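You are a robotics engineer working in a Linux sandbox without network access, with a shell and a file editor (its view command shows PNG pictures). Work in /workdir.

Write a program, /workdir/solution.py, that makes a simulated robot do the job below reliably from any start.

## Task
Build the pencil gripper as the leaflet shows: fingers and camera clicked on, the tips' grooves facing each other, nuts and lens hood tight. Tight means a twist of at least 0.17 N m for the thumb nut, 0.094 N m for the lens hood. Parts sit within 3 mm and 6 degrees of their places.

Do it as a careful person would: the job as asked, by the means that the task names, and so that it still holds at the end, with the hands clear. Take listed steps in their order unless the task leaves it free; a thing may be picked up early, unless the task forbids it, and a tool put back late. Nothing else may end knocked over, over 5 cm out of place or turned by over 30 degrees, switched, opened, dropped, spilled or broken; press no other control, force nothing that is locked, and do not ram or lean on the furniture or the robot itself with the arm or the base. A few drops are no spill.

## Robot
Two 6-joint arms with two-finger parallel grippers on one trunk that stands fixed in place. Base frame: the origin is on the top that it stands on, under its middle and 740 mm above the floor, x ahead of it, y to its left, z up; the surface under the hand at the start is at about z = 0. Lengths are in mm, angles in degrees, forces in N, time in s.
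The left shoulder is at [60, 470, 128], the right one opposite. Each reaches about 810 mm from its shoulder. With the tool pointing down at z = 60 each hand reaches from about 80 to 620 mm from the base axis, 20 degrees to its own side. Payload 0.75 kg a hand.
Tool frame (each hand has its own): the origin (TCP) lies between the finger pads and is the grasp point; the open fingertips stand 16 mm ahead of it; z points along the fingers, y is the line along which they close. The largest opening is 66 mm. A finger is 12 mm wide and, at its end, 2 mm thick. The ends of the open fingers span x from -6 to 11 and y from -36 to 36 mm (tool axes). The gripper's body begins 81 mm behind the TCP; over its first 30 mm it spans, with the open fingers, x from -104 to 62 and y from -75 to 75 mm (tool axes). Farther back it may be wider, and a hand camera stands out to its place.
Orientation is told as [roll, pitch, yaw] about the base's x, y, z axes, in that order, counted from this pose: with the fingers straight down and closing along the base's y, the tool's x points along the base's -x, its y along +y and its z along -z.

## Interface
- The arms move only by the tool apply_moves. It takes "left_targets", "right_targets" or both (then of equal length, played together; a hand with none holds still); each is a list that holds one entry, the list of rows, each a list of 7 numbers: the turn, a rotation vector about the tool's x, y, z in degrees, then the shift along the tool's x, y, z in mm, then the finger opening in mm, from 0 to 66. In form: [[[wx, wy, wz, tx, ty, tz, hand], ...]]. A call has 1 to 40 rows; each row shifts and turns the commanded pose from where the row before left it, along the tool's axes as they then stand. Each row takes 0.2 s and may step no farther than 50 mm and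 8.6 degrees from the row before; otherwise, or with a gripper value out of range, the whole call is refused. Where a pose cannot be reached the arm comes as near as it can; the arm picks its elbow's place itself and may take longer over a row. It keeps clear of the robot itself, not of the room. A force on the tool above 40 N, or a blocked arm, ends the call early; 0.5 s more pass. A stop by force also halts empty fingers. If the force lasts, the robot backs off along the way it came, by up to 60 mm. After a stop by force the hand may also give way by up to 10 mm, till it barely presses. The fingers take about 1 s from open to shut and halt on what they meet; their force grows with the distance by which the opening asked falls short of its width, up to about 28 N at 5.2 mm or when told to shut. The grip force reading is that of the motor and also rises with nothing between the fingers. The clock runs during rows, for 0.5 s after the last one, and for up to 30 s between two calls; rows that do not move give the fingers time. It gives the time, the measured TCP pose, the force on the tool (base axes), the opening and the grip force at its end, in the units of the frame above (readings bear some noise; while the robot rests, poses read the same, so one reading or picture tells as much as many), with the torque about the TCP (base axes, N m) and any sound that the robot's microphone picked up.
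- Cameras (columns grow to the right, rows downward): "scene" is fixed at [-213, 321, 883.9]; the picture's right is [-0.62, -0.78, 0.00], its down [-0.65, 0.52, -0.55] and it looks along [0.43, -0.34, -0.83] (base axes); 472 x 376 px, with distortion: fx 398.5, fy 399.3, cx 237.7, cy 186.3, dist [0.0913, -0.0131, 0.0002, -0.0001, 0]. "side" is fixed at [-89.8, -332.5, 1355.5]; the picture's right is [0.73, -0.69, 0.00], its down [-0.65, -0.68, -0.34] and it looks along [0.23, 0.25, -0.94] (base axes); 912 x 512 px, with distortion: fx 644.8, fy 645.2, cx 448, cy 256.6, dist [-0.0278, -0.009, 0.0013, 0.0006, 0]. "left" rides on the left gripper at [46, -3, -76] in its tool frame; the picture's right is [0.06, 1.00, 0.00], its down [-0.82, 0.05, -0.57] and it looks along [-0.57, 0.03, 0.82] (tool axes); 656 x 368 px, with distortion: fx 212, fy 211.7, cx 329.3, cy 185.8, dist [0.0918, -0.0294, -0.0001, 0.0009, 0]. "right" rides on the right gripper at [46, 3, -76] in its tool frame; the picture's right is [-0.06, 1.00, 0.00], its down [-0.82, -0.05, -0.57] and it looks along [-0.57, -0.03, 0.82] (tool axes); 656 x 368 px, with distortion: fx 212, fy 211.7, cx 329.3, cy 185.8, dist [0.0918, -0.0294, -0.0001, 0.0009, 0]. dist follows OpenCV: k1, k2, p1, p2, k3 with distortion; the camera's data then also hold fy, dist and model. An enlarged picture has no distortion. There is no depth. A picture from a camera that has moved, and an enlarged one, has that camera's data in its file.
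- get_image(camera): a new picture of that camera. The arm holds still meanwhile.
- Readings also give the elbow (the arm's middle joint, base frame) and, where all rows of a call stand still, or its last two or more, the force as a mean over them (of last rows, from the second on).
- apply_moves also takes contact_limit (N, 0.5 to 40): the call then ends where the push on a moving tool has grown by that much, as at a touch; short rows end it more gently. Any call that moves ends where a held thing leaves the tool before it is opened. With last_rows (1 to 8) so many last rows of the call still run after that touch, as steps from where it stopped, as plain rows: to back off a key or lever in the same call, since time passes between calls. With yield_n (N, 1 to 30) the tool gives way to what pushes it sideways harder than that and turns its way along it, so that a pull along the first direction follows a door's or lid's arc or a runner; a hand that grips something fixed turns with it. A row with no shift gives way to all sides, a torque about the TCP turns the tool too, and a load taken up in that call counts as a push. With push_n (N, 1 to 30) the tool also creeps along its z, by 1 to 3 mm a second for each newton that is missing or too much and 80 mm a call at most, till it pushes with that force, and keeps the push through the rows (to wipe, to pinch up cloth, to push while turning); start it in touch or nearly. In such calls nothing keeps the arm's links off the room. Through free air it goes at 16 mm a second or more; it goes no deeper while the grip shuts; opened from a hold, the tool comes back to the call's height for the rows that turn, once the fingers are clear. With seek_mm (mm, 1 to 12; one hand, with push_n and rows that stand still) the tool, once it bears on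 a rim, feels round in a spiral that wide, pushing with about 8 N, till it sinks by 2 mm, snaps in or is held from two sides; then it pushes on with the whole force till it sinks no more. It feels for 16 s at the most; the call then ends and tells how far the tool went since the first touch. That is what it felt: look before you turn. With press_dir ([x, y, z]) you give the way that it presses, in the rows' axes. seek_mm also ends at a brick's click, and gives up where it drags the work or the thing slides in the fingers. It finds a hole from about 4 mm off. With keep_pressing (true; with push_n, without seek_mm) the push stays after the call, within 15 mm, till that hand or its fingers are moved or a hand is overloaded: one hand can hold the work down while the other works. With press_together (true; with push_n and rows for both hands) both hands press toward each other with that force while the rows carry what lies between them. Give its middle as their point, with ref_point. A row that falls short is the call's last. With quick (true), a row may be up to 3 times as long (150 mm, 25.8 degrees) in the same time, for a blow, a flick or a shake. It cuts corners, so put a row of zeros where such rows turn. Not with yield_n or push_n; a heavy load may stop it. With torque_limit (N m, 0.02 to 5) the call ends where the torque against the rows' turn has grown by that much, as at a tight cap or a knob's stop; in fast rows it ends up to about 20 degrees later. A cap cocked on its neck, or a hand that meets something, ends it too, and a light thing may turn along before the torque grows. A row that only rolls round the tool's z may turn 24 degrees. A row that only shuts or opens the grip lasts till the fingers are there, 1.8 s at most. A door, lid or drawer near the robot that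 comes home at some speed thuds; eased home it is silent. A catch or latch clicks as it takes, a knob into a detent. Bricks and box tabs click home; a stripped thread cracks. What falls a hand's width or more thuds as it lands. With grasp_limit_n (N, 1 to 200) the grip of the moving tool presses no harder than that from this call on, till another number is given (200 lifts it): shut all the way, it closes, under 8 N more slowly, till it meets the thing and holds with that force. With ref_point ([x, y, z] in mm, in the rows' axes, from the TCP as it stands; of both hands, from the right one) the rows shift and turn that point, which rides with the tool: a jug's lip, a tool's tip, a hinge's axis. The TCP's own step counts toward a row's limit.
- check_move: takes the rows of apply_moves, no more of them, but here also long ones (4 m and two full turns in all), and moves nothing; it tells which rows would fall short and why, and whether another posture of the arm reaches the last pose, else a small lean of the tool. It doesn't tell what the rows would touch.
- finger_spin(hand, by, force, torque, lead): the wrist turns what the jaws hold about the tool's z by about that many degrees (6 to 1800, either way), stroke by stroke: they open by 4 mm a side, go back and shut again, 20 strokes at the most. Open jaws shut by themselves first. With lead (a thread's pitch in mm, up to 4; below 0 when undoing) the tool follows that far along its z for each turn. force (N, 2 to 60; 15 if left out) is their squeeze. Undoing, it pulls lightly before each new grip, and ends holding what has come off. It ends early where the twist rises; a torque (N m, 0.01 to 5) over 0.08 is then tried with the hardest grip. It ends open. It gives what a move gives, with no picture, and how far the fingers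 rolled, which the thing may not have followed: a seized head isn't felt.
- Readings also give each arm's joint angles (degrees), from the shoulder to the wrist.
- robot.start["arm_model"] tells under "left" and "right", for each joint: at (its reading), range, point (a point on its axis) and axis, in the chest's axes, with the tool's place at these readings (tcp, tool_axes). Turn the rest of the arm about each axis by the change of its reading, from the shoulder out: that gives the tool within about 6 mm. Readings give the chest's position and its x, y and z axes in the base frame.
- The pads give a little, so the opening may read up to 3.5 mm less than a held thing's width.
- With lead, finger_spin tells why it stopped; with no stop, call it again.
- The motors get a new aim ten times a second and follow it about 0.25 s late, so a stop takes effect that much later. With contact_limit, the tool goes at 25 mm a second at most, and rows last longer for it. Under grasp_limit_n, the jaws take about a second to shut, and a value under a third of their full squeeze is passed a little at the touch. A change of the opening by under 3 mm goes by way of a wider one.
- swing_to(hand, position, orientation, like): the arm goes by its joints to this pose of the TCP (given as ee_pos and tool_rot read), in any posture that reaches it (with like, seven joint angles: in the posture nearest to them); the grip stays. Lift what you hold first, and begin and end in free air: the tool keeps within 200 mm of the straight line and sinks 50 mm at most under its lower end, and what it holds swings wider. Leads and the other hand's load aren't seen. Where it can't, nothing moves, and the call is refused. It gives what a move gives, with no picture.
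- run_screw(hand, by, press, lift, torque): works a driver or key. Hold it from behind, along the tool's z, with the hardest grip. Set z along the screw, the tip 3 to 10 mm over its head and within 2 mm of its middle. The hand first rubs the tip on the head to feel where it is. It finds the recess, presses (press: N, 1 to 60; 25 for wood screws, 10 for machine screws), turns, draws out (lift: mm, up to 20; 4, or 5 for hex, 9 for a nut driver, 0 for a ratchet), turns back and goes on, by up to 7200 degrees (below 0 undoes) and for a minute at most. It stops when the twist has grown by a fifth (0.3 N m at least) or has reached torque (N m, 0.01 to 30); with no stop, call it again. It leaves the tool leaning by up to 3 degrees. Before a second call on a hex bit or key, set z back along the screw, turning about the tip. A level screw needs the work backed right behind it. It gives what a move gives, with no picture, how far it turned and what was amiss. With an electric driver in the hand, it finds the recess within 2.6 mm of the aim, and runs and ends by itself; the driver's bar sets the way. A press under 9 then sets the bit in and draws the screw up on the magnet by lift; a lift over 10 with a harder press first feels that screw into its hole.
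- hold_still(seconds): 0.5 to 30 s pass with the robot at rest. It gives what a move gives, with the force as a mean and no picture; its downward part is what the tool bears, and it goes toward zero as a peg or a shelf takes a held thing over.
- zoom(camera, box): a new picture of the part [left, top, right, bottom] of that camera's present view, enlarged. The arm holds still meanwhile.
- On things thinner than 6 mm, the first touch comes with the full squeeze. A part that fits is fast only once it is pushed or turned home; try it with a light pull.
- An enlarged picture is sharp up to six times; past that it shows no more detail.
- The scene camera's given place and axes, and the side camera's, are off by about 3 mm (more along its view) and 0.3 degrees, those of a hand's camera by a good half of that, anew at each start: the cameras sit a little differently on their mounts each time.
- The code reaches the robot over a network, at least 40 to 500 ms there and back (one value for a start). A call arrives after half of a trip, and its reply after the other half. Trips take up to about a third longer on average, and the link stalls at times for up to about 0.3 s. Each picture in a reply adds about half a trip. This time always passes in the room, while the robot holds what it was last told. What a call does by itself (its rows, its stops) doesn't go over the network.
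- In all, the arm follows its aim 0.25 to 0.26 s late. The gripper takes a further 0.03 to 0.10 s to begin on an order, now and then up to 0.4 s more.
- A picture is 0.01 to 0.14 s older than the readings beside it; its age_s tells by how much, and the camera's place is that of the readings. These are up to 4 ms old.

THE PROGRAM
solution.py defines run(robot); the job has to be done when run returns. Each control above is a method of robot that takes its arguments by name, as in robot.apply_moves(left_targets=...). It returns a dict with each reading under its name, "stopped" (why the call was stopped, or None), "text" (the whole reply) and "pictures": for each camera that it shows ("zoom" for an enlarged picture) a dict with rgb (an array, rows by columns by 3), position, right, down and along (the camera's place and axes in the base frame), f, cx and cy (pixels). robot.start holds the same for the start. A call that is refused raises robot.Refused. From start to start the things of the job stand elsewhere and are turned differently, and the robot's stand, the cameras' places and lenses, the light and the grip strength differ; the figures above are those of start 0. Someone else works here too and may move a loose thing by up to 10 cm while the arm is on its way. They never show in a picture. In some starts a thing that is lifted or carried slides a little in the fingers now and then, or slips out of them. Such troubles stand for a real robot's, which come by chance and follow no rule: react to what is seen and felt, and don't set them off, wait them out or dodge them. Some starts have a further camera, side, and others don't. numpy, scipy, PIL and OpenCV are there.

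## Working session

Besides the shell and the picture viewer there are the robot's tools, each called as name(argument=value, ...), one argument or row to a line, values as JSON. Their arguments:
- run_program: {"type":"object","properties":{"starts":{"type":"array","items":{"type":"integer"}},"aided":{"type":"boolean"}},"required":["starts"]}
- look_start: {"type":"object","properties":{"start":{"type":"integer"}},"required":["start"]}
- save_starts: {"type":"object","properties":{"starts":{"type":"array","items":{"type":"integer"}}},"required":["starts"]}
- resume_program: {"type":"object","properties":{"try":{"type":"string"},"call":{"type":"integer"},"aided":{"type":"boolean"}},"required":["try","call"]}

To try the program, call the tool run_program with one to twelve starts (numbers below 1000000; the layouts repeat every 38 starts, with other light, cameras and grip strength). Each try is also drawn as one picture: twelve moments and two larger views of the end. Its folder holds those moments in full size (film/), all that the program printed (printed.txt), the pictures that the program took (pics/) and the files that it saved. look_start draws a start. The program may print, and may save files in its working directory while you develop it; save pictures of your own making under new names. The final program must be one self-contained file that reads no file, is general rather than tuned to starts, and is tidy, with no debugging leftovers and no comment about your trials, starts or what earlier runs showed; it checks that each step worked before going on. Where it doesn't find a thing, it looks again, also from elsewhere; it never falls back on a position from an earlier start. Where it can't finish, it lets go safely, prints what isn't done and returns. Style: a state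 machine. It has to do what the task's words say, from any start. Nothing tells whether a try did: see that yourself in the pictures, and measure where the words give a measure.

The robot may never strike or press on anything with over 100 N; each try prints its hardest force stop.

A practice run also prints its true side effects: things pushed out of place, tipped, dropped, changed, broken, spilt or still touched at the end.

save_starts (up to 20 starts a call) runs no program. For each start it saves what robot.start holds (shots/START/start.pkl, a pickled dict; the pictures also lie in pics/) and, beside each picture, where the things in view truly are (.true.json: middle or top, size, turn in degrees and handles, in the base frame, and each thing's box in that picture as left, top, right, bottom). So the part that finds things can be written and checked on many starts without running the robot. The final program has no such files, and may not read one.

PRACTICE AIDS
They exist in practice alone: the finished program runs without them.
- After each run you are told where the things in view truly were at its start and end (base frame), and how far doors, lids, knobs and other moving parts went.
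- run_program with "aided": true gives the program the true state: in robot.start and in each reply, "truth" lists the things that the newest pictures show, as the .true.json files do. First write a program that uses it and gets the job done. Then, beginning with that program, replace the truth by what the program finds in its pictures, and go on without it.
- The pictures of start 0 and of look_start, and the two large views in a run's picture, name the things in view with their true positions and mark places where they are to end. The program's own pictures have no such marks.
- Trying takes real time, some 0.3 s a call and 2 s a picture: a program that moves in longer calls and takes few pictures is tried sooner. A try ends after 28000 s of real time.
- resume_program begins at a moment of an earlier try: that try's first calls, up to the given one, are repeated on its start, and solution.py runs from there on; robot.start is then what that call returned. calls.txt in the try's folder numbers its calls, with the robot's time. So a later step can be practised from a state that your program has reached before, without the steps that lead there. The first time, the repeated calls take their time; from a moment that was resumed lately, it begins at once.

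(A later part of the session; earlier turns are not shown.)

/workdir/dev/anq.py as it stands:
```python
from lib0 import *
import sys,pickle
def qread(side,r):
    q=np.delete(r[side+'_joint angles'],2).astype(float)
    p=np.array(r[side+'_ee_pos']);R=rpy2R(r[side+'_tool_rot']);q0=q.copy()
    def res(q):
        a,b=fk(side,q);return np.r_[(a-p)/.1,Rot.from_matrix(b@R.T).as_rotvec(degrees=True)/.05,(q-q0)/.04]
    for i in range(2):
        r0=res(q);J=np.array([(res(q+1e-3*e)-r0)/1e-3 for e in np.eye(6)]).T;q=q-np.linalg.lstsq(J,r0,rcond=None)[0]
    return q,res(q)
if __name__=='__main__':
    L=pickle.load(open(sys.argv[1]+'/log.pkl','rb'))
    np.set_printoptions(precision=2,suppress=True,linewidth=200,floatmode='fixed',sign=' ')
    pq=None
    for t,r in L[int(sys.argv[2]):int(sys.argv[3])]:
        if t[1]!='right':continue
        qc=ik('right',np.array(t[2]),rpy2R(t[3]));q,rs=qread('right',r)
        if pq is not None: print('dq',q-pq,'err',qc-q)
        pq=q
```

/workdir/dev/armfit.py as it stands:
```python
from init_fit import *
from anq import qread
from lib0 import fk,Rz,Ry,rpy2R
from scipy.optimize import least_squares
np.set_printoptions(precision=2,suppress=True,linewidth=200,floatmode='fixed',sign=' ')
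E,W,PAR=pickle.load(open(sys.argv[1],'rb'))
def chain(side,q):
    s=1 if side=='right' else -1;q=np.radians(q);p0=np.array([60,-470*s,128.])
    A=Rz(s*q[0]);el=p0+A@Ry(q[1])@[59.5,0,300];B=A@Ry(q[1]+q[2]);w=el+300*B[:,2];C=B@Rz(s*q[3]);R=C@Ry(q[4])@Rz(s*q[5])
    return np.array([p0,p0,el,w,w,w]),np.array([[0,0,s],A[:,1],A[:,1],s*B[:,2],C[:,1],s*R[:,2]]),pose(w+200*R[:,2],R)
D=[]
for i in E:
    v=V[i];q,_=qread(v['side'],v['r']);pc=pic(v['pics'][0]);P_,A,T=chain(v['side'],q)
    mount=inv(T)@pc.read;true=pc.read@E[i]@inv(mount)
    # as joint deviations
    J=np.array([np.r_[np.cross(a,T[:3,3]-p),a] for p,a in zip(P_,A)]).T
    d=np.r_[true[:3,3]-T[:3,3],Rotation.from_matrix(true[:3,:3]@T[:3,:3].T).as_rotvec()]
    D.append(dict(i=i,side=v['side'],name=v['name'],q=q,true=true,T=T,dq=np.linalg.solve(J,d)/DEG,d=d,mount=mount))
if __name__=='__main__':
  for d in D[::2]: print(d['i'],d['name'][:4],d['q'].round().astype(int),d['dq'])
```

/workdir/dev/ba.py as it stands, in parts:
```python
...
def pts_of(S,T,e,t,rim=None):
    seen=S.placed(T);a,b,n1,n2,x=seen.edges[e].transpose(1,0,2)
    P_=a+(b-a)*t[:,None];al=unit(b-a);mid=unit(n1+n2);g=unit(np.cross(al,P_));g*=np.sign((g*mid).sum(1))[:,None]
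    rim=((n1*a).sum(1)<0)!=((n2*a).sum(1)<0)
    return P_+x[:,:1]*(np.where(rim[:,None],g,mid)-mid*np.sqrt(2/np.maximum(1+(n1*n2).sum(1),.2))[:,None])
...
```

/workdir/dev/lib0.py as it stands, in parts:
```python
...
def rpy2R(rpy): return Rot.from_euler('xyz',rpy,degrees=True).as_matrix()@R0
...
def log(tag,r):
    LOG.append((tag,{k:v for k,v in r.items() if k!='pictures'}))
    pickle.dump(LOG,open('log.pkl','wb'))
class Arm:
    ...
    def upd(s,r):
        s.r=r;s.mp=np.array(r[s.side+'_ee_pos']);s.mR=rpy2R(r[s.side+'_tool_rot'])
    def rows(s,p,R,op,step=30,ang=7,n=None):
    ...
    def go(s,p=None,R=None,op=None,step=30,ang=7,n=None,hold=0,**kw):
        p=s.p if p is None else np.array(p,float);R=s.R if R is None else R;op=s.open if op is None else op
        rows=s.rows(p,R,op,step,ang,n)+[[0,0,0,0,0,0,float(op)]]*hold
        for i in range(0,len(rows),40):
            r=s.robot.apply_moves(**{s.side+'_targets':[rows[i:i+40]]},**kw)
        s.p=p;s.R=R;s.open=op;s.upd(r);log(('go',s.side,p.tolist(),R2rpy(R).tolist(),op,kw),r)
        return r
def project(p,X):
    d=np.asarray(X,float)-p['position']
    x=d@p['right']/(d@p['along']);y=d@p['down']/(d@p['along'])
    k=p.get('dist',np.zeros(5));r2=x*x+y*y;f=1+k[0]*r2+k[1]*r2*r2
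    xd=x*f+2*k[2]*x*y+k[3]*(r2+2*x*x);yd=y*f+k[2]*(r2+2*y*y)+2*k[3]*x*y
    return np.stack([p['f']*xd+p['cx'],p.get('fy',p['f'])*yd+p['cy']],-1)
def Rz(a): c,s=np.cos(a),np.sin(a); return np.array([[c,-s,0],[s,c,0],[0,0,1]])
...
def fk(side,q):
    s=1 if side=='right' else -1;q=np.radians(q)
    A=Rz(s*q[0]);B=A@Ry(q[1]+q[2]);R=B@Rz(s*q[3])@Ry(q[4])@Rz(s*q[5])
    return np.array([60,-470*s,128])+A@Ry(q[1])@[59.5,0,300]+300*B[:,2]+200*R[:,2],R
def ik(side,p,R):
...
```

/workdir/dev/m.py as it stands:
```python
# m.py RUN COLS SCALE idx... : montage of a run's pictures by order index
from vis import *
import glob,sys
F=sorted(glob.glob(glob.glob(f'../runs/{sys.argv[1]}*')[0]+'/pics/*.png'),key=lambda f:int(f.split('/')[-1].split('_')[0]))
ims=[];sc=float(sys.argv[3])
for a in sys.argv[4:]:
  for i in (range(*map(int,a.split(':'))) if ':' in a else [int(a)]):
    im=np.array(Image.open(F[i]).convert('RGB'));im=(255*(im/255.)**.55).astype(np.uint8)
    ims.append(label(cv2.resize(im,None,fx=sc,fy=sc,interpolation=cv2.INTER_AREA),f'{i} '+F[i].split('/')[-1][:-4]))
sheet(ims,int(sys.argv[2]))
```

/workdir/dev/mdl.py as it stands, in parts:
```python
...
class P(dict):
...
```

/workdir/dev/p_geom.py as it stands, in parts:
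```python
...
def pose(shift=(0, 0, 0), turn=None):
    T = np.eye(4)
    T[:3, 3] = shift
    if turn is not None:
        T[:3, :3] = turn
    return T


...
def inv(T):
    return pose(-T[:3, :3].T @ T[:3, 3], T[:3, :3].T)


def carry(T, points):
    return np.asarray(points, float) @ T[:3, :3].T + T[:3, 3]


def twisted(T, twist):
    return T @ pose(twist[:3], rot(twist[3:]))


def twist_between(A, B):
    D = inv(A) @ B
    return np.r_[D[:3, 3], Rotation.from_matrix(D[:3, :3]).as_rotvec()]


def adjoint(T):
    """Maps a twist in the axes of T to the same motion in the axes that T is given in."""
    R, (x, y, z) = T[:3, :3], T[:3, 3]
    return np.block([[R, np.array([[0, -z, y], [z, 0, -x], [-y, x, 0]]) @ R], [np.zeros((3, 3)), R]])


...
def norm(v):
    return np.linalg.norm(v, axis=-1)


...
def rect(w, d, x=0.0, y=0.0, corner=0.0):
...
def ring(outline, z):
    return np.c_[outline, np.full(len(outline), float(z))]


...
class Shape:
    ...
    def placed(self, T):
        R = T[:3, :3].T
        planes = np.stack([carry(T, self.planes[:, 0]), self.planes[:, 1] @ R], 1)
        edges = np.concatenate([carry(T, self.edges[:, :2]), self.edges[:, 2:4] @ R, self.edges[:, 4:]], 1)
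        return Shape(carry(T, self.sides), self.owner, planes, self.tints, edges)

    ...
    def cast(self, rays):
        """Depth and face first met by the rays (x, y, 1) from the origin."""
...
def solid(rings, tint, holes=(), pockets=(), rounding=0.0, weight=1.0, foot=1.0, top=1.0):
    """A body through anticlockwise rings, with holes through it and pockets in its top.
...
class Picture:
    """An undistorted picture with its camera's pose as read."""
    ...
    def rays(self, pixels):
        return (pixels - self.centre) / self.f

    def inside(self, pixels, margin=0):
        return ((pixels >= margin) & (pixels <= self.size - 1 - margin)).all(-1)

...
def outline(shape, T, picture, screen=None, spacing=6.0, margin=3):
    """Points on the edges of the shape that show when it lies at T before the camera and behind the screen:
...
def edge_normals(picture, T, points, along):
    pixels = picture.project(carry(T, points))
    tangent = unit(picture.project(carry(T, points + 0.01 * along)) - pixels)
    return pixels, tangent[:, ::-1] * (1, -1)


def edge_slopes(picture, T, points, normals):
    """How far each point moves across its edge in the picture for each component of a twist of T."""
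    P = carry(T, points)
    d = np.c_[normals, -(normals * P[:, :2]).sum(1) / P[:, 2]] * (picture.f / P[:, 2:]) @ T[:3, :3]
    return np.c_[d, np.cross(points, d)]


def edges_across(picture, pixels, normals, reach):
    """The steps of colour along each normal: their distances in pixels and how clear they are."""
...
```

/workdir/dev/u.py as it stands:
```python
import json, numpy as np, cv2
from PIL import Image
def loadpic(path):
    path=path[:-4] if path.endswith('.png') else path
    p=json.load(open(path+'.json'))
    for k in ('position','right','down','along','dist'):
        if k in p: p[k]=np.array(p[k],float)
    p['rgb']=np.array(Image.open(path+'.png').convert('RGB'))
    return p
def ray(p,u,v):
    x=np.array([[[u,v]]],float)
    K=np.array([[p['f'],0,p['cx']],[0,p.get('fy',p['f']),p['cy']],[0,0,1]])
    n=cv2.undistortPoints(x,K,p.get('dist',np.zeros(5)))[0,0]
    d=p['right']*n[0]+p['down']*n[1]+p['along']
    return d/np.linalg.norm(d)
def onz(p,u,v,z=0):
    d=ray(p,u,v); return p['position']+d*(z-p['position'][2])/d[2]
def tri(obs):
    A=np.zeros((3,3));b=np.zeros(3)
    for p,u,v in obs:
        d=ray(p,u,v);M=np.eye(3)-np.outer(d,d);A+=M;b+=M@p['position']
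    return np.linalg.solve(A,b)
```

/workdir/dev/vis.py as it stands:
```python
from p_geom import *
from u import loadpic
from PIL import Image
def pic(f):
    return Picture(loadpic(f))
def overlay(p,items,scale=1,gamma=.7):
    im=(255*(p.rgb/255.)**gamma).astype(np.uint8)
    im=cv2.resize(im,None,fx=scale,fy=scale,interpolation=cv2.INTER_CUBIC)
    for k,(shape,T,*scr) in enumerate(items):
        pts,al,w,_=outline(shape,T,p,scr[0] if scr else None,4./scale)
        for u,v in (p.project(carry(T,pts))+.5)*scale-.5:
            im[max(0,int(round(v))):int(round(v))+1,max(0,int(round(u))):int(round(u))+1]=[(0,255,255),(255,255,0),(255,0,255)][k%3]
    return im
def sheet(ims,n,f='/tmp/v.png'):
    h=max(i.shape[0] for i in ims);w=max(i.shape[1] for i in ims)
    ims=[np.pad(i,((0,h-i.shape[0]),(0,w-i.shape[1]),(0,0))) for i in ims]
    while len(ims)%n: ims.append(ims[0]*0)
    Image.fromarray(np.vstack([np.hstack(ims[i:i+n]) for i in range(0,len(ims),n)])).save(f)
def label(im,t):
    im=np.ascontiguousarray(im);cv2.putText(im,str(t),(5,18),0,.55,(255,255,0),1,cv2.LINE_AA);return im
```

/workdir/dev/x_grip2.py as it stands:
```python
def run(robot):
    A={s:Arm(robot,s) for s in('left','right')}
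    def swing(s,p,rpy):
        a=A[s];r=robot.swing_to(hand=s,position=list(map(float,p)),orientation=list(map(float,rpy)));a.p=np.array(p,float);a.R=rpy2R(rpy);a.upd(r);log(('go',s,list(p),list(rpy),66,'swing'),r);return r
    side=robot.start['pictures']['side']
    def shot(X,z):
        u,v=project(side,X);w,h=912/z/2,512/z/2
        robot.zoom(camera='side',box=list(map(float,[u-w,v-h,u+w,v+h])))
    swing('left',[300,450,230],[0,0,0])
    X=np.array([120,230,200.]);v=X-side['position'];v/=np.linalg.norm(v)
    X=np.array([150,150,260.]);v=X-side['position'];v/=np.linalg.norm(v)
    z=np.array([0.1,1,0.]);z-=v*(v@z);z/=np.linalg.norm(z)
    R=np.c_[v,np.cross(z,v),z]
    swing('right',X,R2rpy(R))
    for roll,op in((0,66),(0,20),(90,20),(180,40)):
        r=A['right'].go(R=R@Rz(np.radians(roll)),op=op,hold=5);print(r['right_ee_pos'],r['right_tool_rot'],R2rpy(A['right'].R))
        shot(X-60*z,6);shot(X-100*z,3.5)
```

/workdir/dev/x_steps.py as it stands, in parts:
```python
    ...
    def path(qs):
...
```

```bash
cd /workdir/dev; cat > ortho.py <<'E'
from vis import *
from lib0 import fk
from anq import qread
import glob,pickle
L=pickle.load(open('../runs/013_start0/log.pkl','rb'))[2:]
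F=sorted(glob.glob('../runs/013_start0/pics/*zoom.png'));ims=[]
for k,(t,r) in enumerate(L):
    q=qread('right',r)[0]+[-.15,-.09,.21,.63,-.52,5.96];p,R=fk('right',q);T=pose(p+[-.1,-.7,1],R)
    a=0 if k==2 else 1;s=3.2
    zz,yy=np.mgrid[-200:30:1/s,-125:125:1/s];P=np.zeros(zz.shape+(3,));P[...,2]=zz;P[...,a]=yy
    im=None
    for f in(F[2*k+1],F[2*k]):
        pc=pic(f);px=pc.project(carry(inv(pc.read)@T,P)).astype(np.float32);w=cv2.remap(pc.rgb,px,None,cv2.INTER_CUBIC)
        im=w if im is None else np.where(pc.inside(px,2)[...,None],w,im)
    im=np.ascontiguousarray((255*(im/255.)**.45).astype(np.uint8))
    for z in range(-200,30,20): cv2.line(im,(0,int((z+200)*s)),(800,int((z+200)*s)),(0,200,200));cv2.putText(im,str(z),(0,int((z+200)*s)),0,.45,(255,255,0))
    for y in range(-120,125,20): cv2.line(im,(int((y+125)*s),0),(int((y+125)*s),800),(0,200,200));cv2.putText(im,str(y),(int((y+125)*s),730),0,.45,(255,255,0))
    ims.append(im)
sheet(ims,2)
E
python ortho.py
```

```text
Traceback (most recent call last):
  File "/workdir/dev/ortho.py", line 19, in <module>
    sheet(ims,2)
    ~~~~~^^^^^^^
  File "/workdir/dev/vis.py", line 15, in sheet
    h=max(i.shape[0] for i in ims);w=max(i.shape[1] for i in ims)
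ValueError: max() iterable argument is empty
```

View /tmp/v.png

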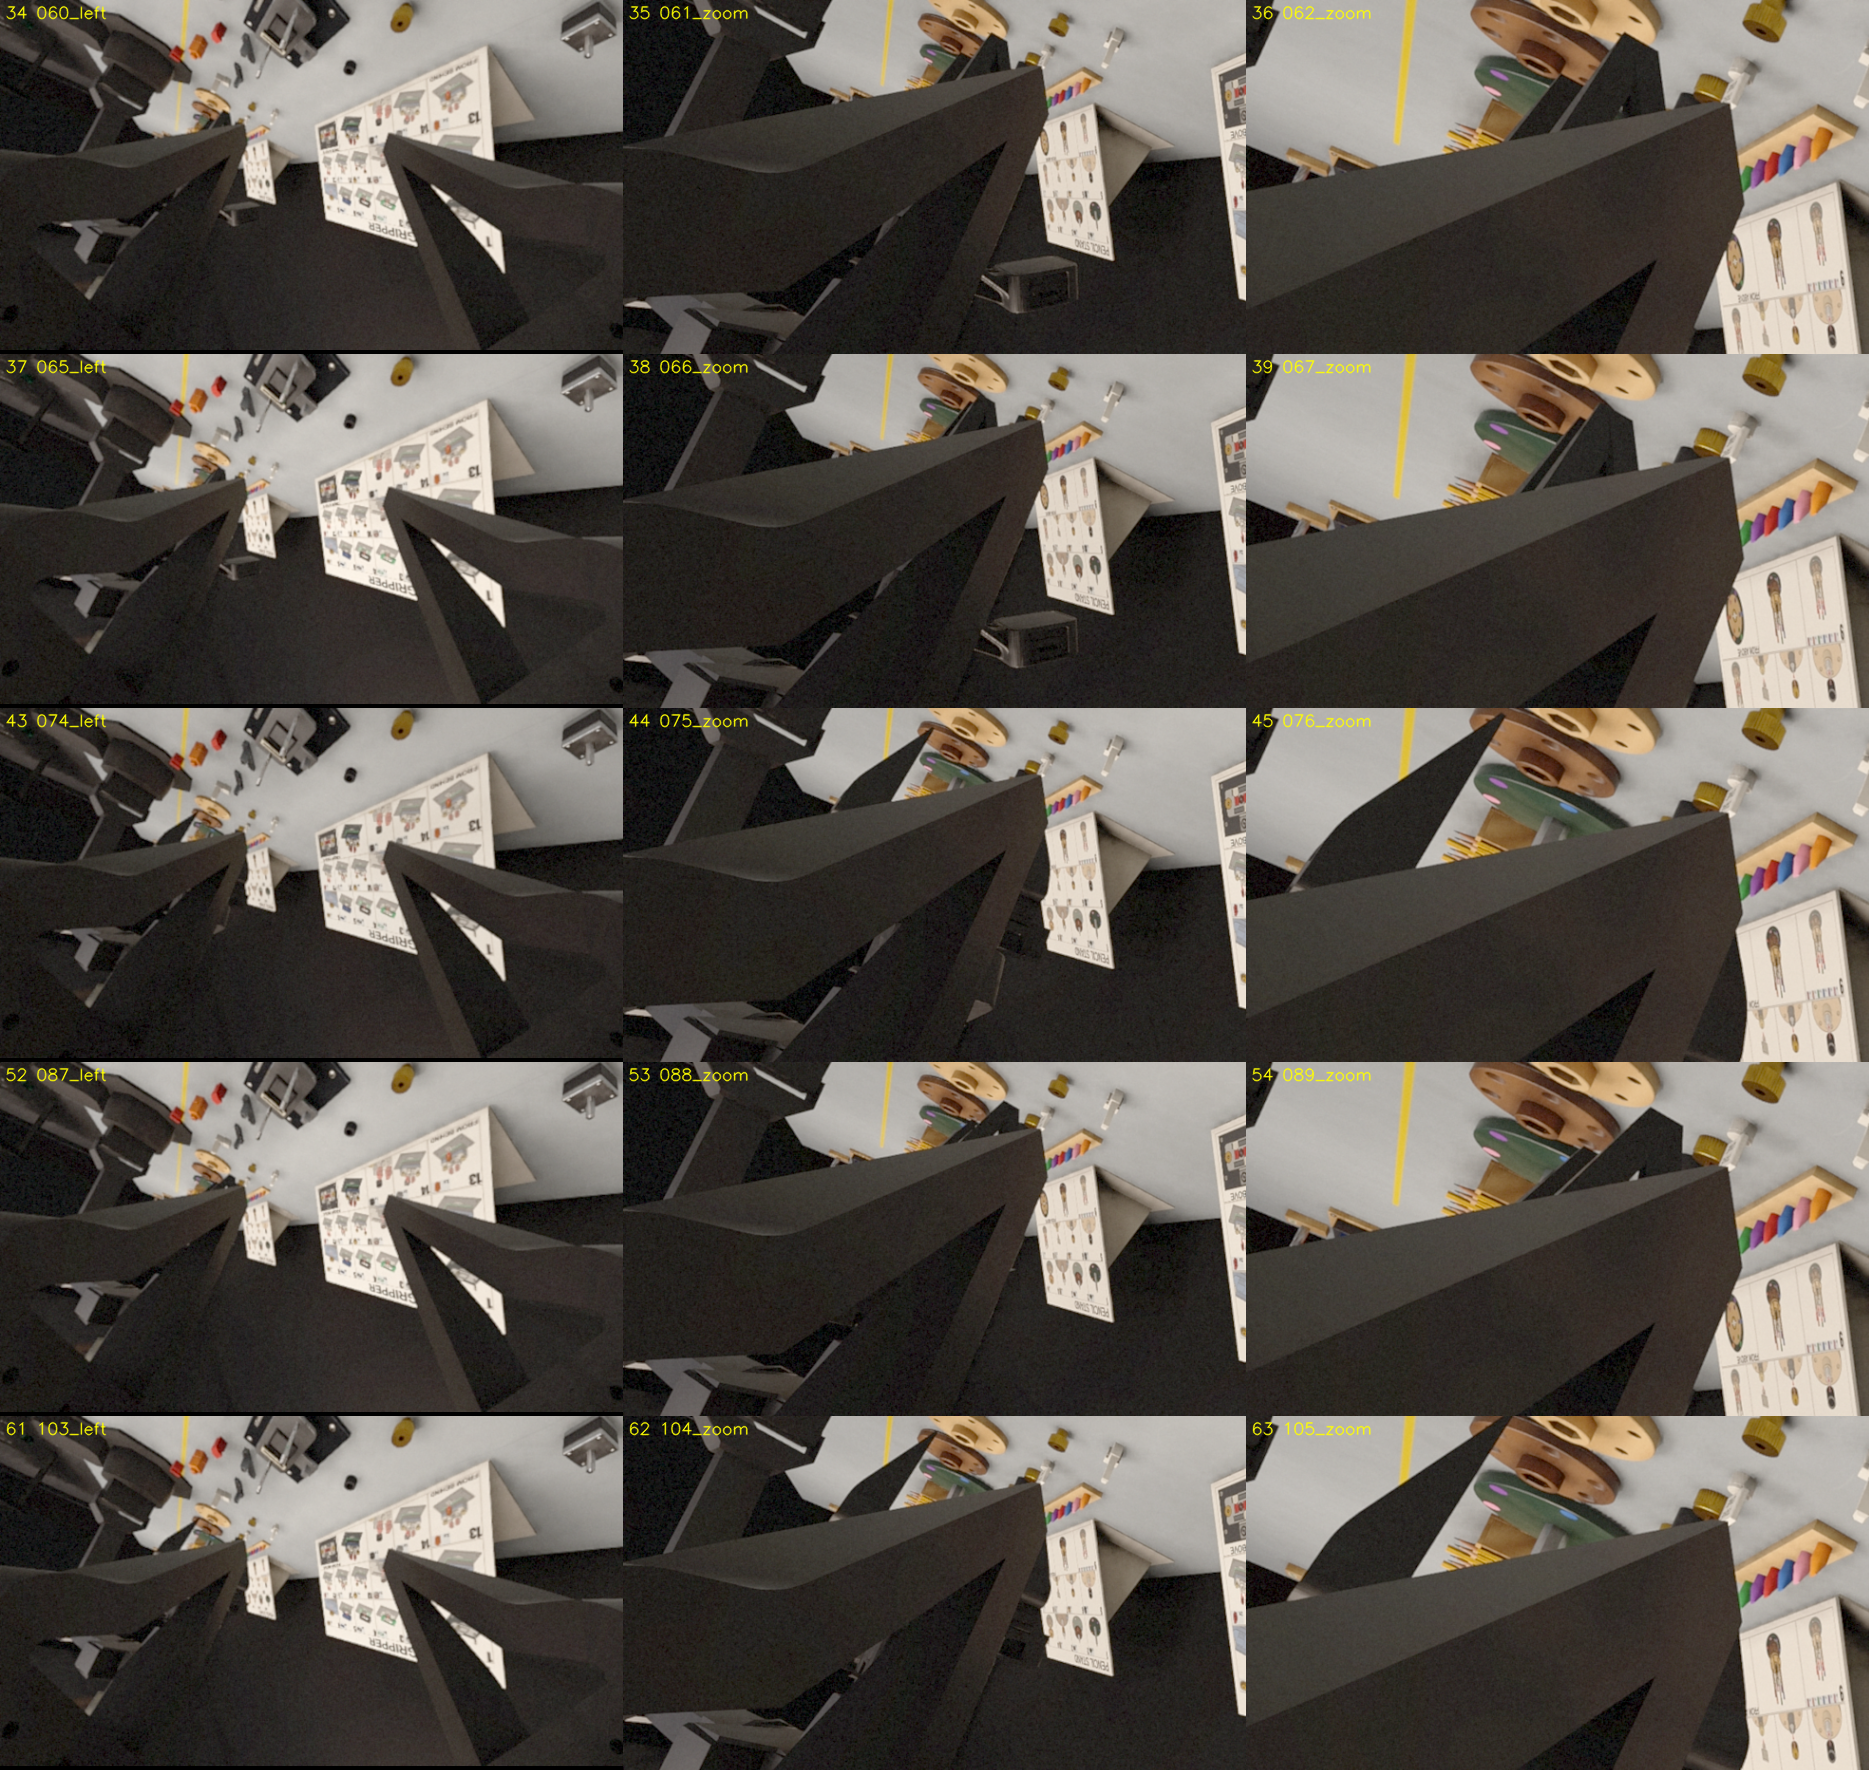

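```bash
cd /workdir; python - <<'E'
s=open('dev/x_grip2.py').read()
s=s.replace("X=np.array([150,150,260.])","X=np.array([200,130,260.])").replace("z=np.array([0.1,1,0.])","z=np.array([0.25,1,0.])").replace("R=np.c_[v,np.cross(z,v),z]","R=np.c_[v,np.cross(z,v),z];print([ik('right',X,R@Rz(np.radians(a))) for a in(0,90,180,-90)])").replace("((0,66),(0,20),(90,20),(180,40))","((0,66),(0,20),(90,20),(-90,40))")
open('dev/x_grip2.py','w').write(s)
import sys;sys.path.insert(0,'dev')
from lib0 import *
for X in ([200,130,260.],[250,100,200.],[150,150,260.]):
    X=np.array(X);v=X-[-89.8,-332.5,1355.5];v/=np.linalg.norm(v);z=np.array([0.25,1,0.]);z-=v*(v@z);z/=np.linalg.norm(z);R=np.c_[v,np.cross(z,v),z];print([ik('right',X,R@Rz(np.radians(a))) for a in(0,90,180,-90)])
E
```

```text
[None, None, None, None]
[None, array([ 67.59541575,  33.87307814, 103.55556802, 167.29759834,
        71.05152612, -92.66426269]), array([ 67.59541575,  33.87307814, 103.55556802, 167.29759834,
        71.05152612,  -2.66426269]), array([ 67.59541575,  33.87307814, 103.55556802, 167.29759834,
        71.05152612,  87.33573731])]
[None, None, None, None]
```

```bash
cd /workdir; python - <<'E'
s=open('dev/x_grip2.py').read()
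i=s.index("    X=np.array([120");j=s.index("    for roll")
s=s[:i]+"""    q=[72,5,115,0,-57,0];X,R=fk('right',q);z=R[:,2]
    A['right'].go(*fk('right',[60,5,100,0,20,0]));A['right'].go(*fk('right',[66,5,105,0,-20,0]));A['right'].go(X,R)
"""+s[j:]
open('dev/x_grip2.py','w').write(s)
import sys;sys.path.insert(0,'dev')
from lib0 import *
for q in([72,5,115,0,-57,0],[60,5,100,0,20,0],[66,5,105,0,-20,0]): print(fk('right',q)[0])
E
cat dev/lib0.py dev/x_grip2.py > solution.py; sed -i 's/013_/014_/g' dev/ortho.py; sed -i "s/'rb'))\[2:\]/'rb'))[4:]/" dev/ortho.py
```

```text
[221.74852845  27.81078318 362.47074268]
[329.51423205  -3.18765672 229.31164193]
[290.75312431  48.2800029  319.06659974]
```

run_program(
  starts=[0],
)

```text
start 0: the program ran to its end; ended at 26 s after 16 calls; force stops 0; side effects: none; picture: runs/014_start0/film.png
truly, at the start (base frame, mm): gripper motor middle [488.0, 218.0, 28.0], turned -159.0 degrees; driver board middle [349.0, 167.0, 18.0], turned -83.0 degrees; light ring middle [151.0, 64.0, 4.0], turned 135.0 degrees; motor shell middle [91.0, 262.0, 12.0], turned -96.0 degrees; jaw guide middle [217.0, 238.0, 8.0], turned -84.0 degrees; pinion middle [288.0, 73.0, 5.0], turned 64.0 degrees; slotted cover middle [320.0, 274.0, 15.0], turned -117.0 degrees; ball bearing middle [177.0, -109.0, 5.0], turned -13.0 degrees; toothed jaw middle [255.0, -281.0, 17.0], turned 113.0 degrees; grooved tip middle [129.0, -355.0, 15.0], turned 74.0 degrees; toothed jaw middle [247.0, -176.0, 17.0], turned -59.0 degrees; grooved tip middle [193.0, -179.0, 15.0], turned -21.0 degrees; camera post middle [168.0, -257.0, 25.0], turned 127.0 degrees; thumb nut middle [371.0, 85.0, 12.0], turned 35.0 degrees; gripper finger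 middle [232.0, -352.0, 26.0], turned -75.0 degrees; thumb nut middle [329.0, -391.0, 12.0], turned -73.0 degrees
truly, at the end (base frame, mm): gripper motor middle [488.0, 218.0, 28.0], turned -159.0 degrees; driver board middle [349.0, 167.0, 18.0], turned -83.0 degrees; light ring middle [151.0, 64.0, 4.0], turned 135.0 degrees; motor shell middle [91.0, 262.0, 12.0], turned -96.0 degrees; jaw guide middle [217.0, 238.0, 8.0], turned -84.0 degrees; pinion middle [288.0, 73.0, 5.0], turned 64.0 degrees; slotted cover middle [320.0, 274.0, 15.0], turned -117.0 degrees; ball bearing middle [177.0, -109.0, 5.0], turned -13.0 degrees; toothed jaw middle [255.0, -281.0, 17.0], turned 113.0 degrees; grooved tip middle [129.0, -355.0, 15.0], turned 74.0 degrees; toothed jaw middle [247.0, -176.0, 17.0], turned -59.0 degrees; grooved tip middle [193.0, -179.0, 15.0], turned -21.0 degrees; camera post middle [168.0, -257.0, 25.0], turned 127.0 degrees; thumb nut middle [371.0, 85.0, 12.0], turned 35.0 degrees; gripper finger middle [232.0, -352.0, 26.0], turned -75.0 degrees; thumb nut middle [329.0, -391.0, 12.0], turned -73.0 degrees
solution.py:63: UserWarning: Gimbal lock detected. Setting third angle to zero since it is not possible to uniquely determine all angles.
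  A['right'].go(*fk('right',[60,5,100,0,20,0]));A['right'].go(*fk('right',[66,5,105,0,-20,0]));A['right'].go(X,R)
[220.7, 26.1, 365.1] [-179.7, -62.8, -108.4] [-180.  -63. -108.]
[220.1, 26.4, 364.3] [-179.2, -62.9, -108.9] [-180.  -63. -108.]
[220.0, 26.8, 363.8] [117.1, -0.7, -18.0] [117.   0. -18.]
[220.0, 28.1, 362.7] [-116.7, 0.2, 162.4] [-117.    0.  162.]
```

```bash
cd /workdir/dev; python ortho.py
```

```text
(no output)
```

View /tmp/v.png

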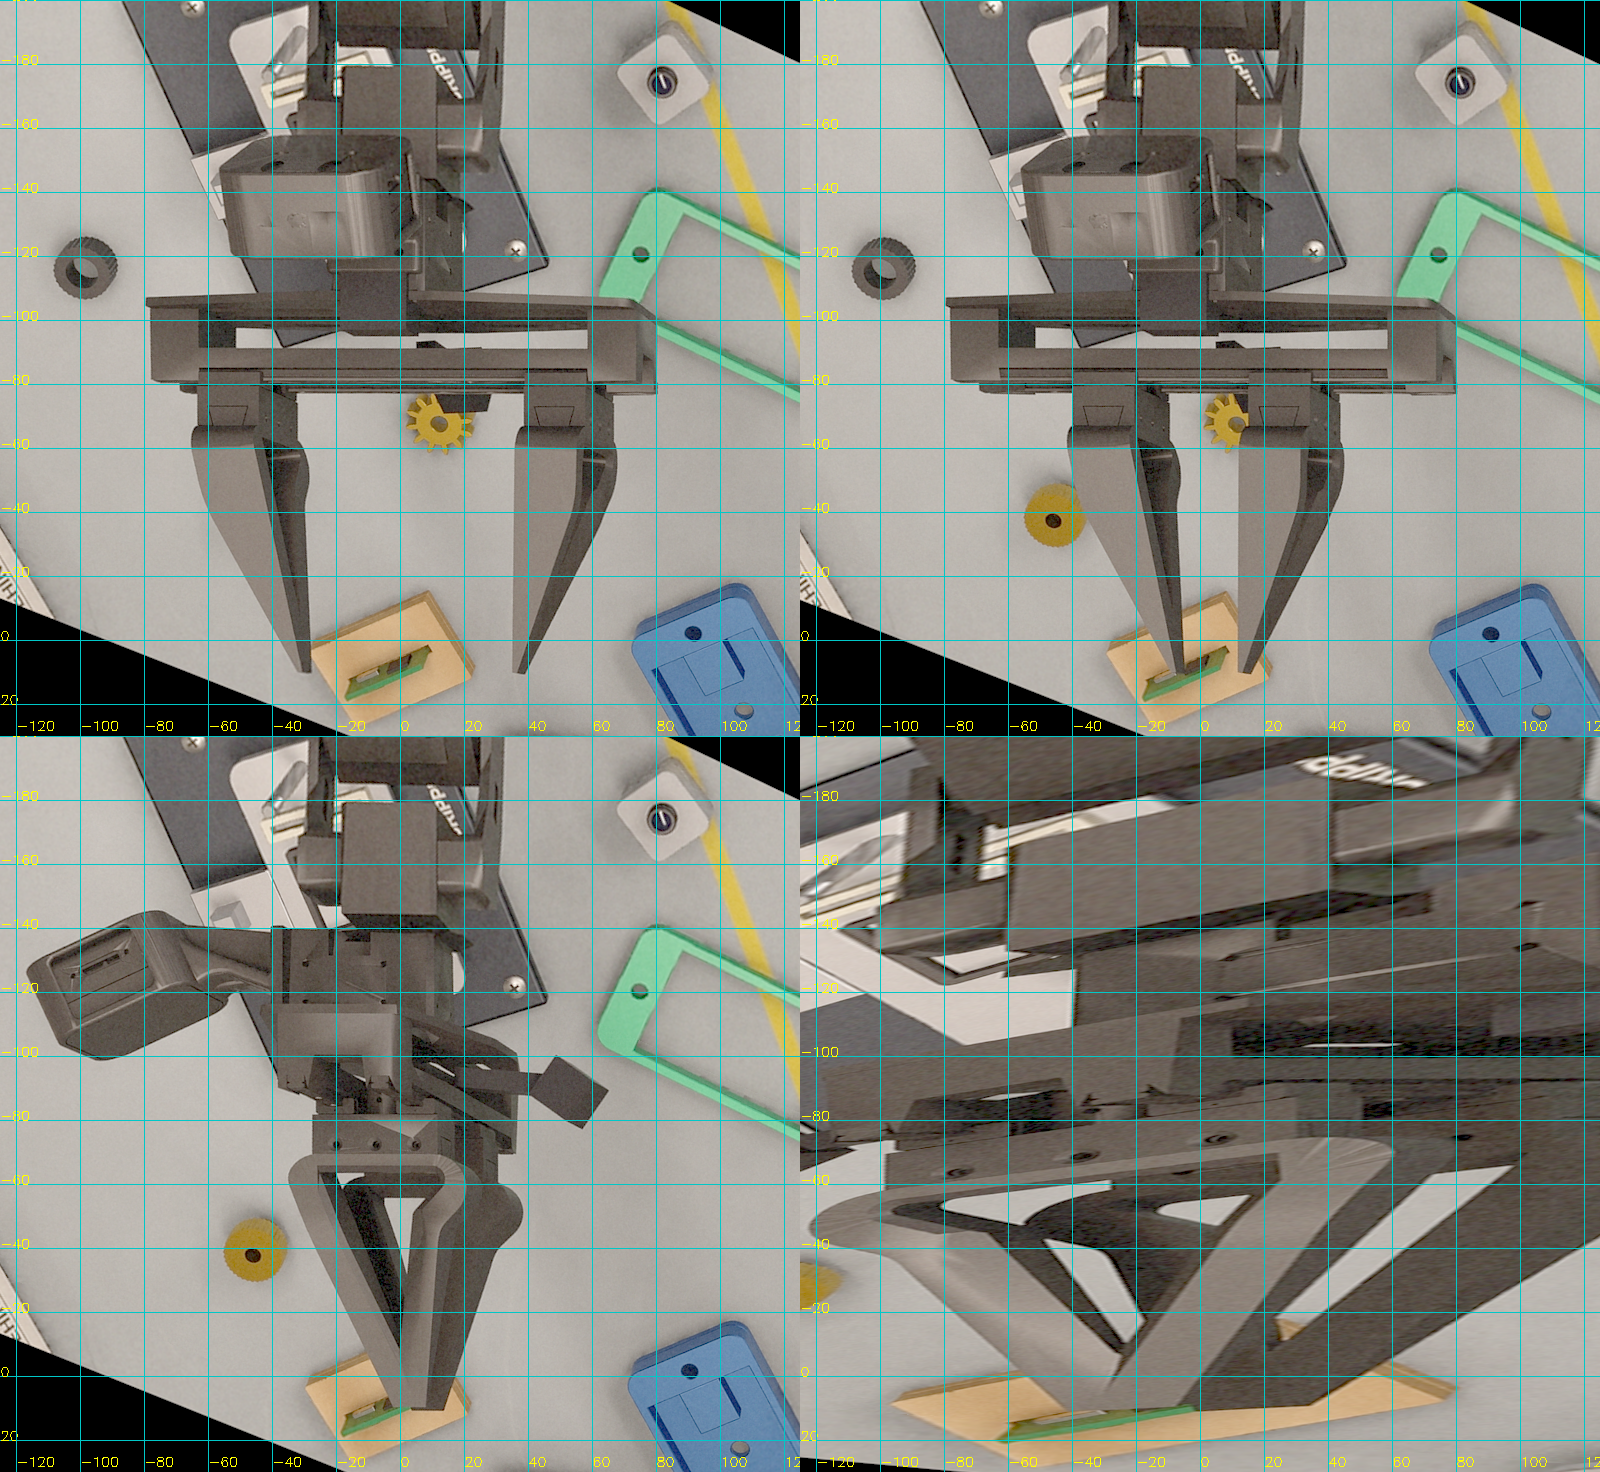

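```bash
cd /workdir/dev
cat > fing.py <<'E'
from ba import *
from lib0 import rpy2R
import glob
L=pickle.load(open('../runs/012_start0/log.pkl','rb'));F=sorted(glob.glob('../runs/012_start0/pics/*.png'))[4:34]
Lp=[e for e in L if e[0][0]=='pic'][:30]
MT=dict(right=[1.10,0,-.3,-.04,0,-.02],left=[-1.72,.35,3.05,.04,-.08,-.02])
def one(p):
    r0=np.array([(p.b0,p.y0,16),(p.b0,p.y0+p.t0,16),(p.a0,p.y0+p.t0,16),(p.a0,p.y0,16)])
    r1=np.array([(p.b1,p.y1,-30),(p.b2,p.t1,-30),(p.a1,p.t1,-30),(p.a1,p.y1,-30)])
    return solid([r1,r0],'black',foot=0)
def both(p,w):
    s=one(p).placed(at(y=w/2));m=np.diag([1.,-1,1,1]);return s+s.placed(m)
p=P(a0=-3,b0=8,y0=0,t0=2,a1=-20,b1=17,b2=15,y1=1.2,t1=22)
G=[]
for k in range(10):
    side='right' if k<5 else 'left';r=Lp[3*k][1];w=r[side+'_gripper_width'];T=pose(r[side+'_ee_pos'],rpy2R(r[side+'_tool_rot']))
    pcs=[pic(F[3*k+j]) for j in(0,1,2)];x=np.array(MT[side]);mount=inv(T)@pcs[0].read
    G.append((side,w,mount,[(pc,inv(pcs[0].read)@pc.read) for pc in pcs]))
    if k%5==0: print(side,np.round(mount,4).tolist())
print([g[1] for g in G])
X={s:np.r_[MT[s][:3],np.array(MT[s][3:])*DEG] for s in MT};keys=list(p)
def bulge(w):
    s=solid([ring(rect(b-a,t-1.5,(a+b)/2,(t+1.5)/2),z) for z,a,b,t in((-70,-22,25,29),(-52,-28,27,30),(-44,-25,24.5,29),(-38,-23,21,27),(-30,-20,15,22))],'black',weight=0).placed(at(y=w/2))
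    return s+s.placed(np.diag([1.,-1,1,1]))
for far in(30,24,16,10,6,4,3,3):
    rows=[]
    for side,w,mount,pcs in G:
        if w<5: continue
        S=both(p,w);SS=[both(P(p,**{k:p[k]+.01}),w) for k in keys]
        for pc,Z in pcs[1:]:
            T=inv(twisted(mount,X[side])@Z);pts,al,wt,(e,t)=outline(S,T,pc,bulge(w).placed(T),5);wt=(wt==1)*1.*(pts[:,2]>-22)
            px,nr=edge_normals(pc,T,pts,al);off,cl=edges_across(pc,px,nr,far);Jc=-edge_slopes(pc,T,pts,nr)@adjoint(inv(T)@inv(Z))
            J=np.zeros((len(pts),12+len(keys)));o=0 if side=='right' else 6;J[:,o:o+6]=Jc;J[:,12:]=np.array([((pc.project(pts_of(s,T,e,t))-px)*nr).sum(1)/.01 for s in SS]).T
            rows.append((J,off,cl,wt))
    J,off,cl,wt=map(np.concatenate,zip(*rows));y=np.zeros(J.shape[1])
    sd=np.r_[[.3]*3,[.1*DEG]*3];pr=np.r_[sd,sd,np.ones(len(keys))*3]**-2.
    pull=np.r_[np.concatenate([np.r_[MT[s][:3],np.array(MT[s][3:])*DEG]-X[s] for s in('right','left')]),np.zeros(len(keys))]
    for b in np.maximum(.6,far/np.array([2,2,3,3,4,5])):
        m=cl*np.exp(-.5*((off-(J@y)[:,None])/b)**2);tot=m.sum(1);aim=(m*off).sum(1)/(tot+1e-9);W=wt*tot/(tot+.15)/10
        y=np.linalg.solve(J.T@(J*W[:,None])+np.diag(pr),J.T@(W*aim)+pr*pull)
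    X['right']+=y[:6];X['left']+=y[6:12]
    for k,d in zip(keys,y[12:]): p[k]+=d
print(m.max(1)@wt/wt.sum(),{k:round(float(v),2) for k,v in p.items()});print({s:np.r_[x[:3],x[3:]/DEG].round(2) for s,x in X.items()})
ims=[]
for k,j in((0,0),(0,2),(2,1),(3,2),(7,0),(7,2)):
    side,w,mount,pcs=G[k];pc,Z=pcs[j];T=inv(twisted(mount,X[side])@Z);b=bulge(w);b2=solid([ring(rect(1,1),0),ring(rect(1,1),1)],'x')
    im=overlay(pc,[(both(p,w),T)],1,.6);yy,xx=np.mgrid[0:368:4,0:656:4];d=b.placed(T).cast(pc.rays(np.c_[xx.ravel(),yy.ravel()]))[0];im[yy.ravel()[d<1e3],xx.ravel()[d<1e3]]=255,0,0;ims.append(im)
sheet(ims,2)
E
python fing.py
```

```text
right [[-0.0591, -0.8169, -0.5737, 47.4867], [0.9982, -0.0495, -0.0324, 2.9339], [-0.002, -0.5746, 0.8184, -75.1007], [0.0, 0.0, 0.0, 1.0]]
left [[0.0604, -0.817, -0.5734, 46.3704], [0.9982, 0.0486, 0.0359, -2.7558], [-0.0015, -0.5745, 0.8185, -75.9701], [0.0, 0.0, 0.0, 1.0]]
[66.0, 45.0, 25.0, 8.1, 0.0, 66.0, 45.0, 25.0, 8.1, 0.0]
0.5297396216471802 {'a0': -0.79, 'b0': 9.12, 'y0': -0.13, 't0': 1.91, 'a1': -17.74, 'b1': 17.0, 'b2': 17.37, 'y1': 4.64, 't1': 24.55}
{'right': array([ 1.15,  0.43, -0.1 , -0.1 , -0.06,  0.02]), 'left': array([-1.58, -0.02,  2.75,  0.09, -0.06, -0.06])}
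```

View /tmp/v.png

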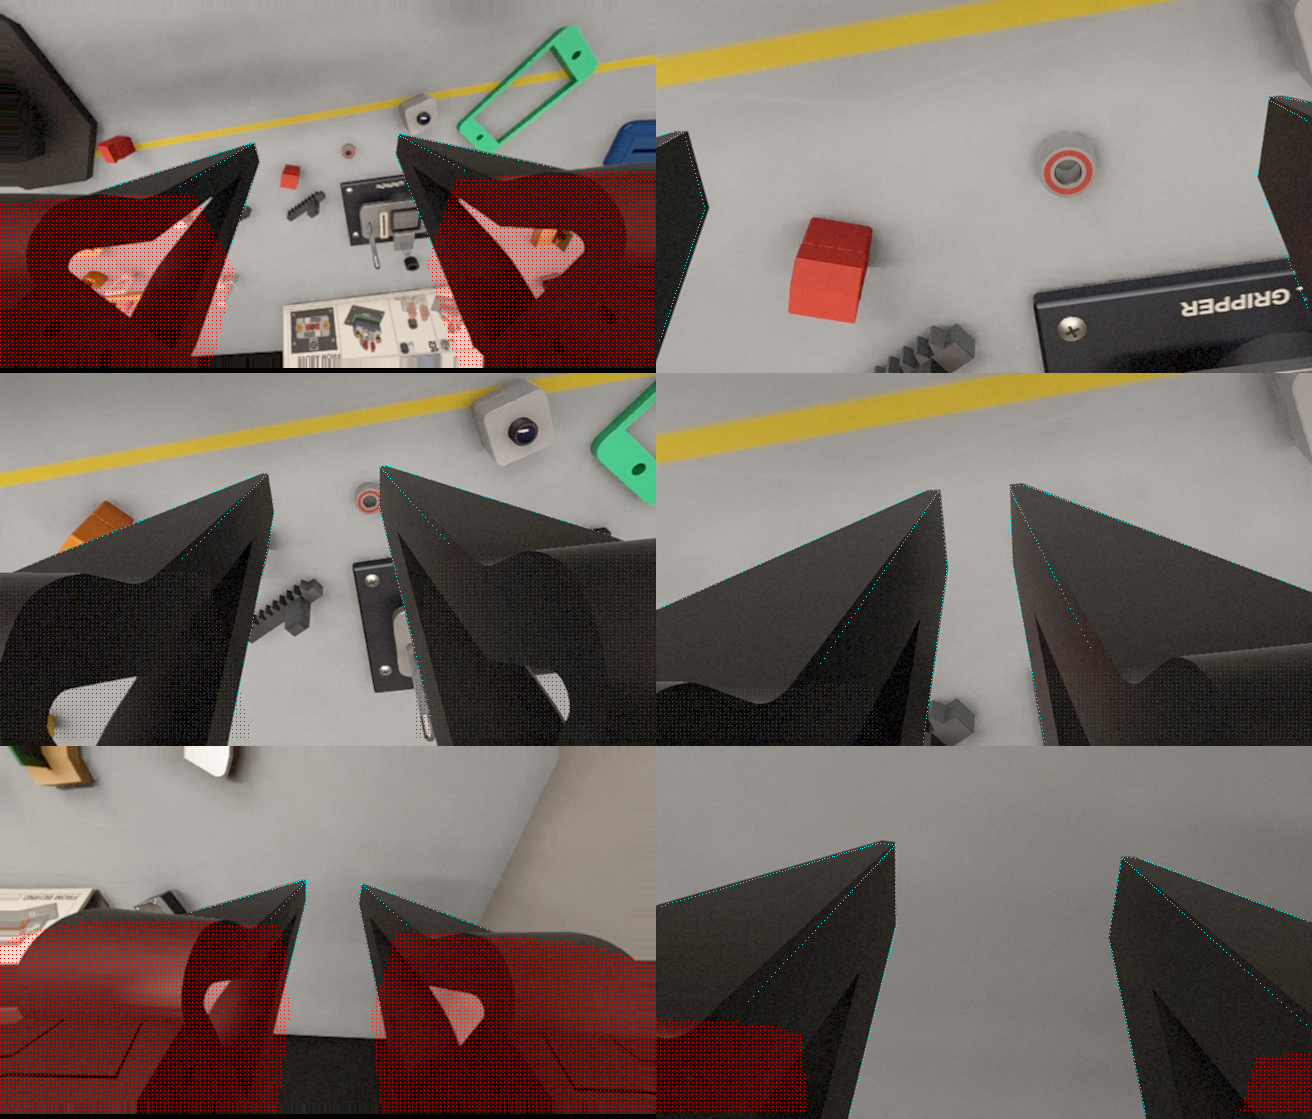

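```bash
cd /workdir/dev; python - <<'E'
from armfit import *
E
python - <<'E'
import sys;sys.argv=['','gba.pkl']
from armfit import *
np.set_printoptions(precision=4)
for s in('right','left'):
    Ms=np.array([d['mount'] for d in D if d['side']==s]);m=np.median(Ms,0);print(s,m);m[:3,:3]=Rotation.from_matrix(m[:3,:3]).as_matrix();print(Rotation.from_matrix(m[:3,:3]).as_rotvec())
    t=np.array([twist_between(m,x) for x in Ms]);print(np.percentile(abs(t[:,:3]),[50,80,95,100],axis=0))
import glob
from lib0 import rpy2R
for n in range(4):
    S=pickle.load(open(f'../shots/{n}/start.pkl','rb'))
    for s in('right','left'):
        T=pose(S[s+'_ee_pos'],rpy2R(S[s+'_tool_rot']));m=inv(T)@Picture(S['pictures'][s]).read;print(s,m[:3,3],Rotation.from_matrix(m[:3,:3]).as_rotvec())
L=pickle.load(open('../runs/012_start0/log.pkl','rb'));F=sorted(glob.glob('../runs/012_start0/pics/*.png'))[4:34]
Lp=[e for e in L if e[0][0]=='pic'][:30]
for k in range(15): print(Lp[k][1]['right_ee_pos'],pic(F[k]).read[:3,3])
E
```

```text
right [[ -0.0602  -0.8165  -0.5743  47.1288]
 [  0.9982  -0.0494  -0.0344   2.9276]
 [ -0.0002  -0.5754   0.8179 -75.1603]
 [  0.0000   0.0000   0.0000   1.0000]]
[-0.4694 -0.4982  1.5748]
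[[ 0.7693  0.3346  0.6385]
 [ 1.0328  0.5046  0.8853]
 [ 1.1296  0.6789  1.1413]
 [ 1.2370  0.7347  1.2068]]
left [[  0.0604  -0.8166  -0.5740  46.6015]
 [  0.9982   0.0491   0.0351  -2.7955]
 [ -0.0004  -0.5751   0.8181 -75.9241]
 [  0.0000   0.0000   0.0000   1.0000]]
[-0.4906 -0.4612  1.4591]
[[ 0.0888  0.1119  0.1195]
 [ 0.1881  0.1938  0.1983]
 [ 0.3414  0.3183  0.3004]
 [ 0.3722  0.3690  0.3771]]
right [ 47.5184   2.6593 -74.8905] [-0.4703 -0.4956  1.5746]
left [ 46.2973  -3.0742 -75.8018] [-0.4906 -0.4594  1.4611]
right [ 46.7500   3.7928 -75.2387] [-0.4699 -0.4976  1.5747]
left [ 46.4908  -2.6880 -75.6899] [-0.4905 -0.4605  1.4594]
right [ 45.2477   2.9562 -74.7304] [-0.4705 -0.4969  1.5738]
left [ 46.4902  -2.8559 -75.6982] [-0.4908 -0.4592  1.4590]
right [ 46.3529   1.3252 -75.0128] [-0.4673 -0.4995  1.5751]
left [ 46.2929  -2.5171 -75.9835] [-0.4895 -0.4614  1.4603]
[119.8, -122.4, 147.6] [  72.7000 -118.5000  222.9000]
[119.8, -122.4, 147.6] [  72.7000 -118.5000  222.9000]
[119.8, -122.4, 147.6] [  72.7000 -118.4000  222.9000]
[119.1, -121.5, 147.5] [  71.6000 -117.9000  222.5000]
[119.1, -121.5, 147.5] [  71.6000 -117.9000  222.5000]
[119.1, -121.5, 147.5] [  71.6000 -117.9000  222.4000]
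[118.8, -121.3, 147.4] [  71.8000 -117.8000  222.7000]
[118.8, -121.3, 147.4] [  71.8000 -117.7000  222.7000]
[118.8, -121.3, 147.4] [  71.8000 -117.7000  222.7000]
[119.2, -121.5, 147.4] [  71.9000 -117.6000  222.6000]
[119.2, -121.5, 147.4] [  71.9000 -117.6000  222.6000]
[119.2, -121.5, 147.4] [  71.9000 -117.6000  222.7000]
[118.8, -121.2, 147.4] [  71.8000 -117.5000  222.7000]
[118.8, -121.2, 147.4] [  71.8000 -117.4000  222.7000]
[118.8, -121.2, 147.4] [  71.9000 -117.4000  222.7000]Traceback (most recent call last):
  File "<stdin>", line 1, in <module>
  File "/workdir/dev/armfit.py", line 6, in <module>
    E,W,PAR=pickle.load(open(sys.argv[1],'rb'))
                             ~~~~~~~~^^^
IndexError: list index out of range
```

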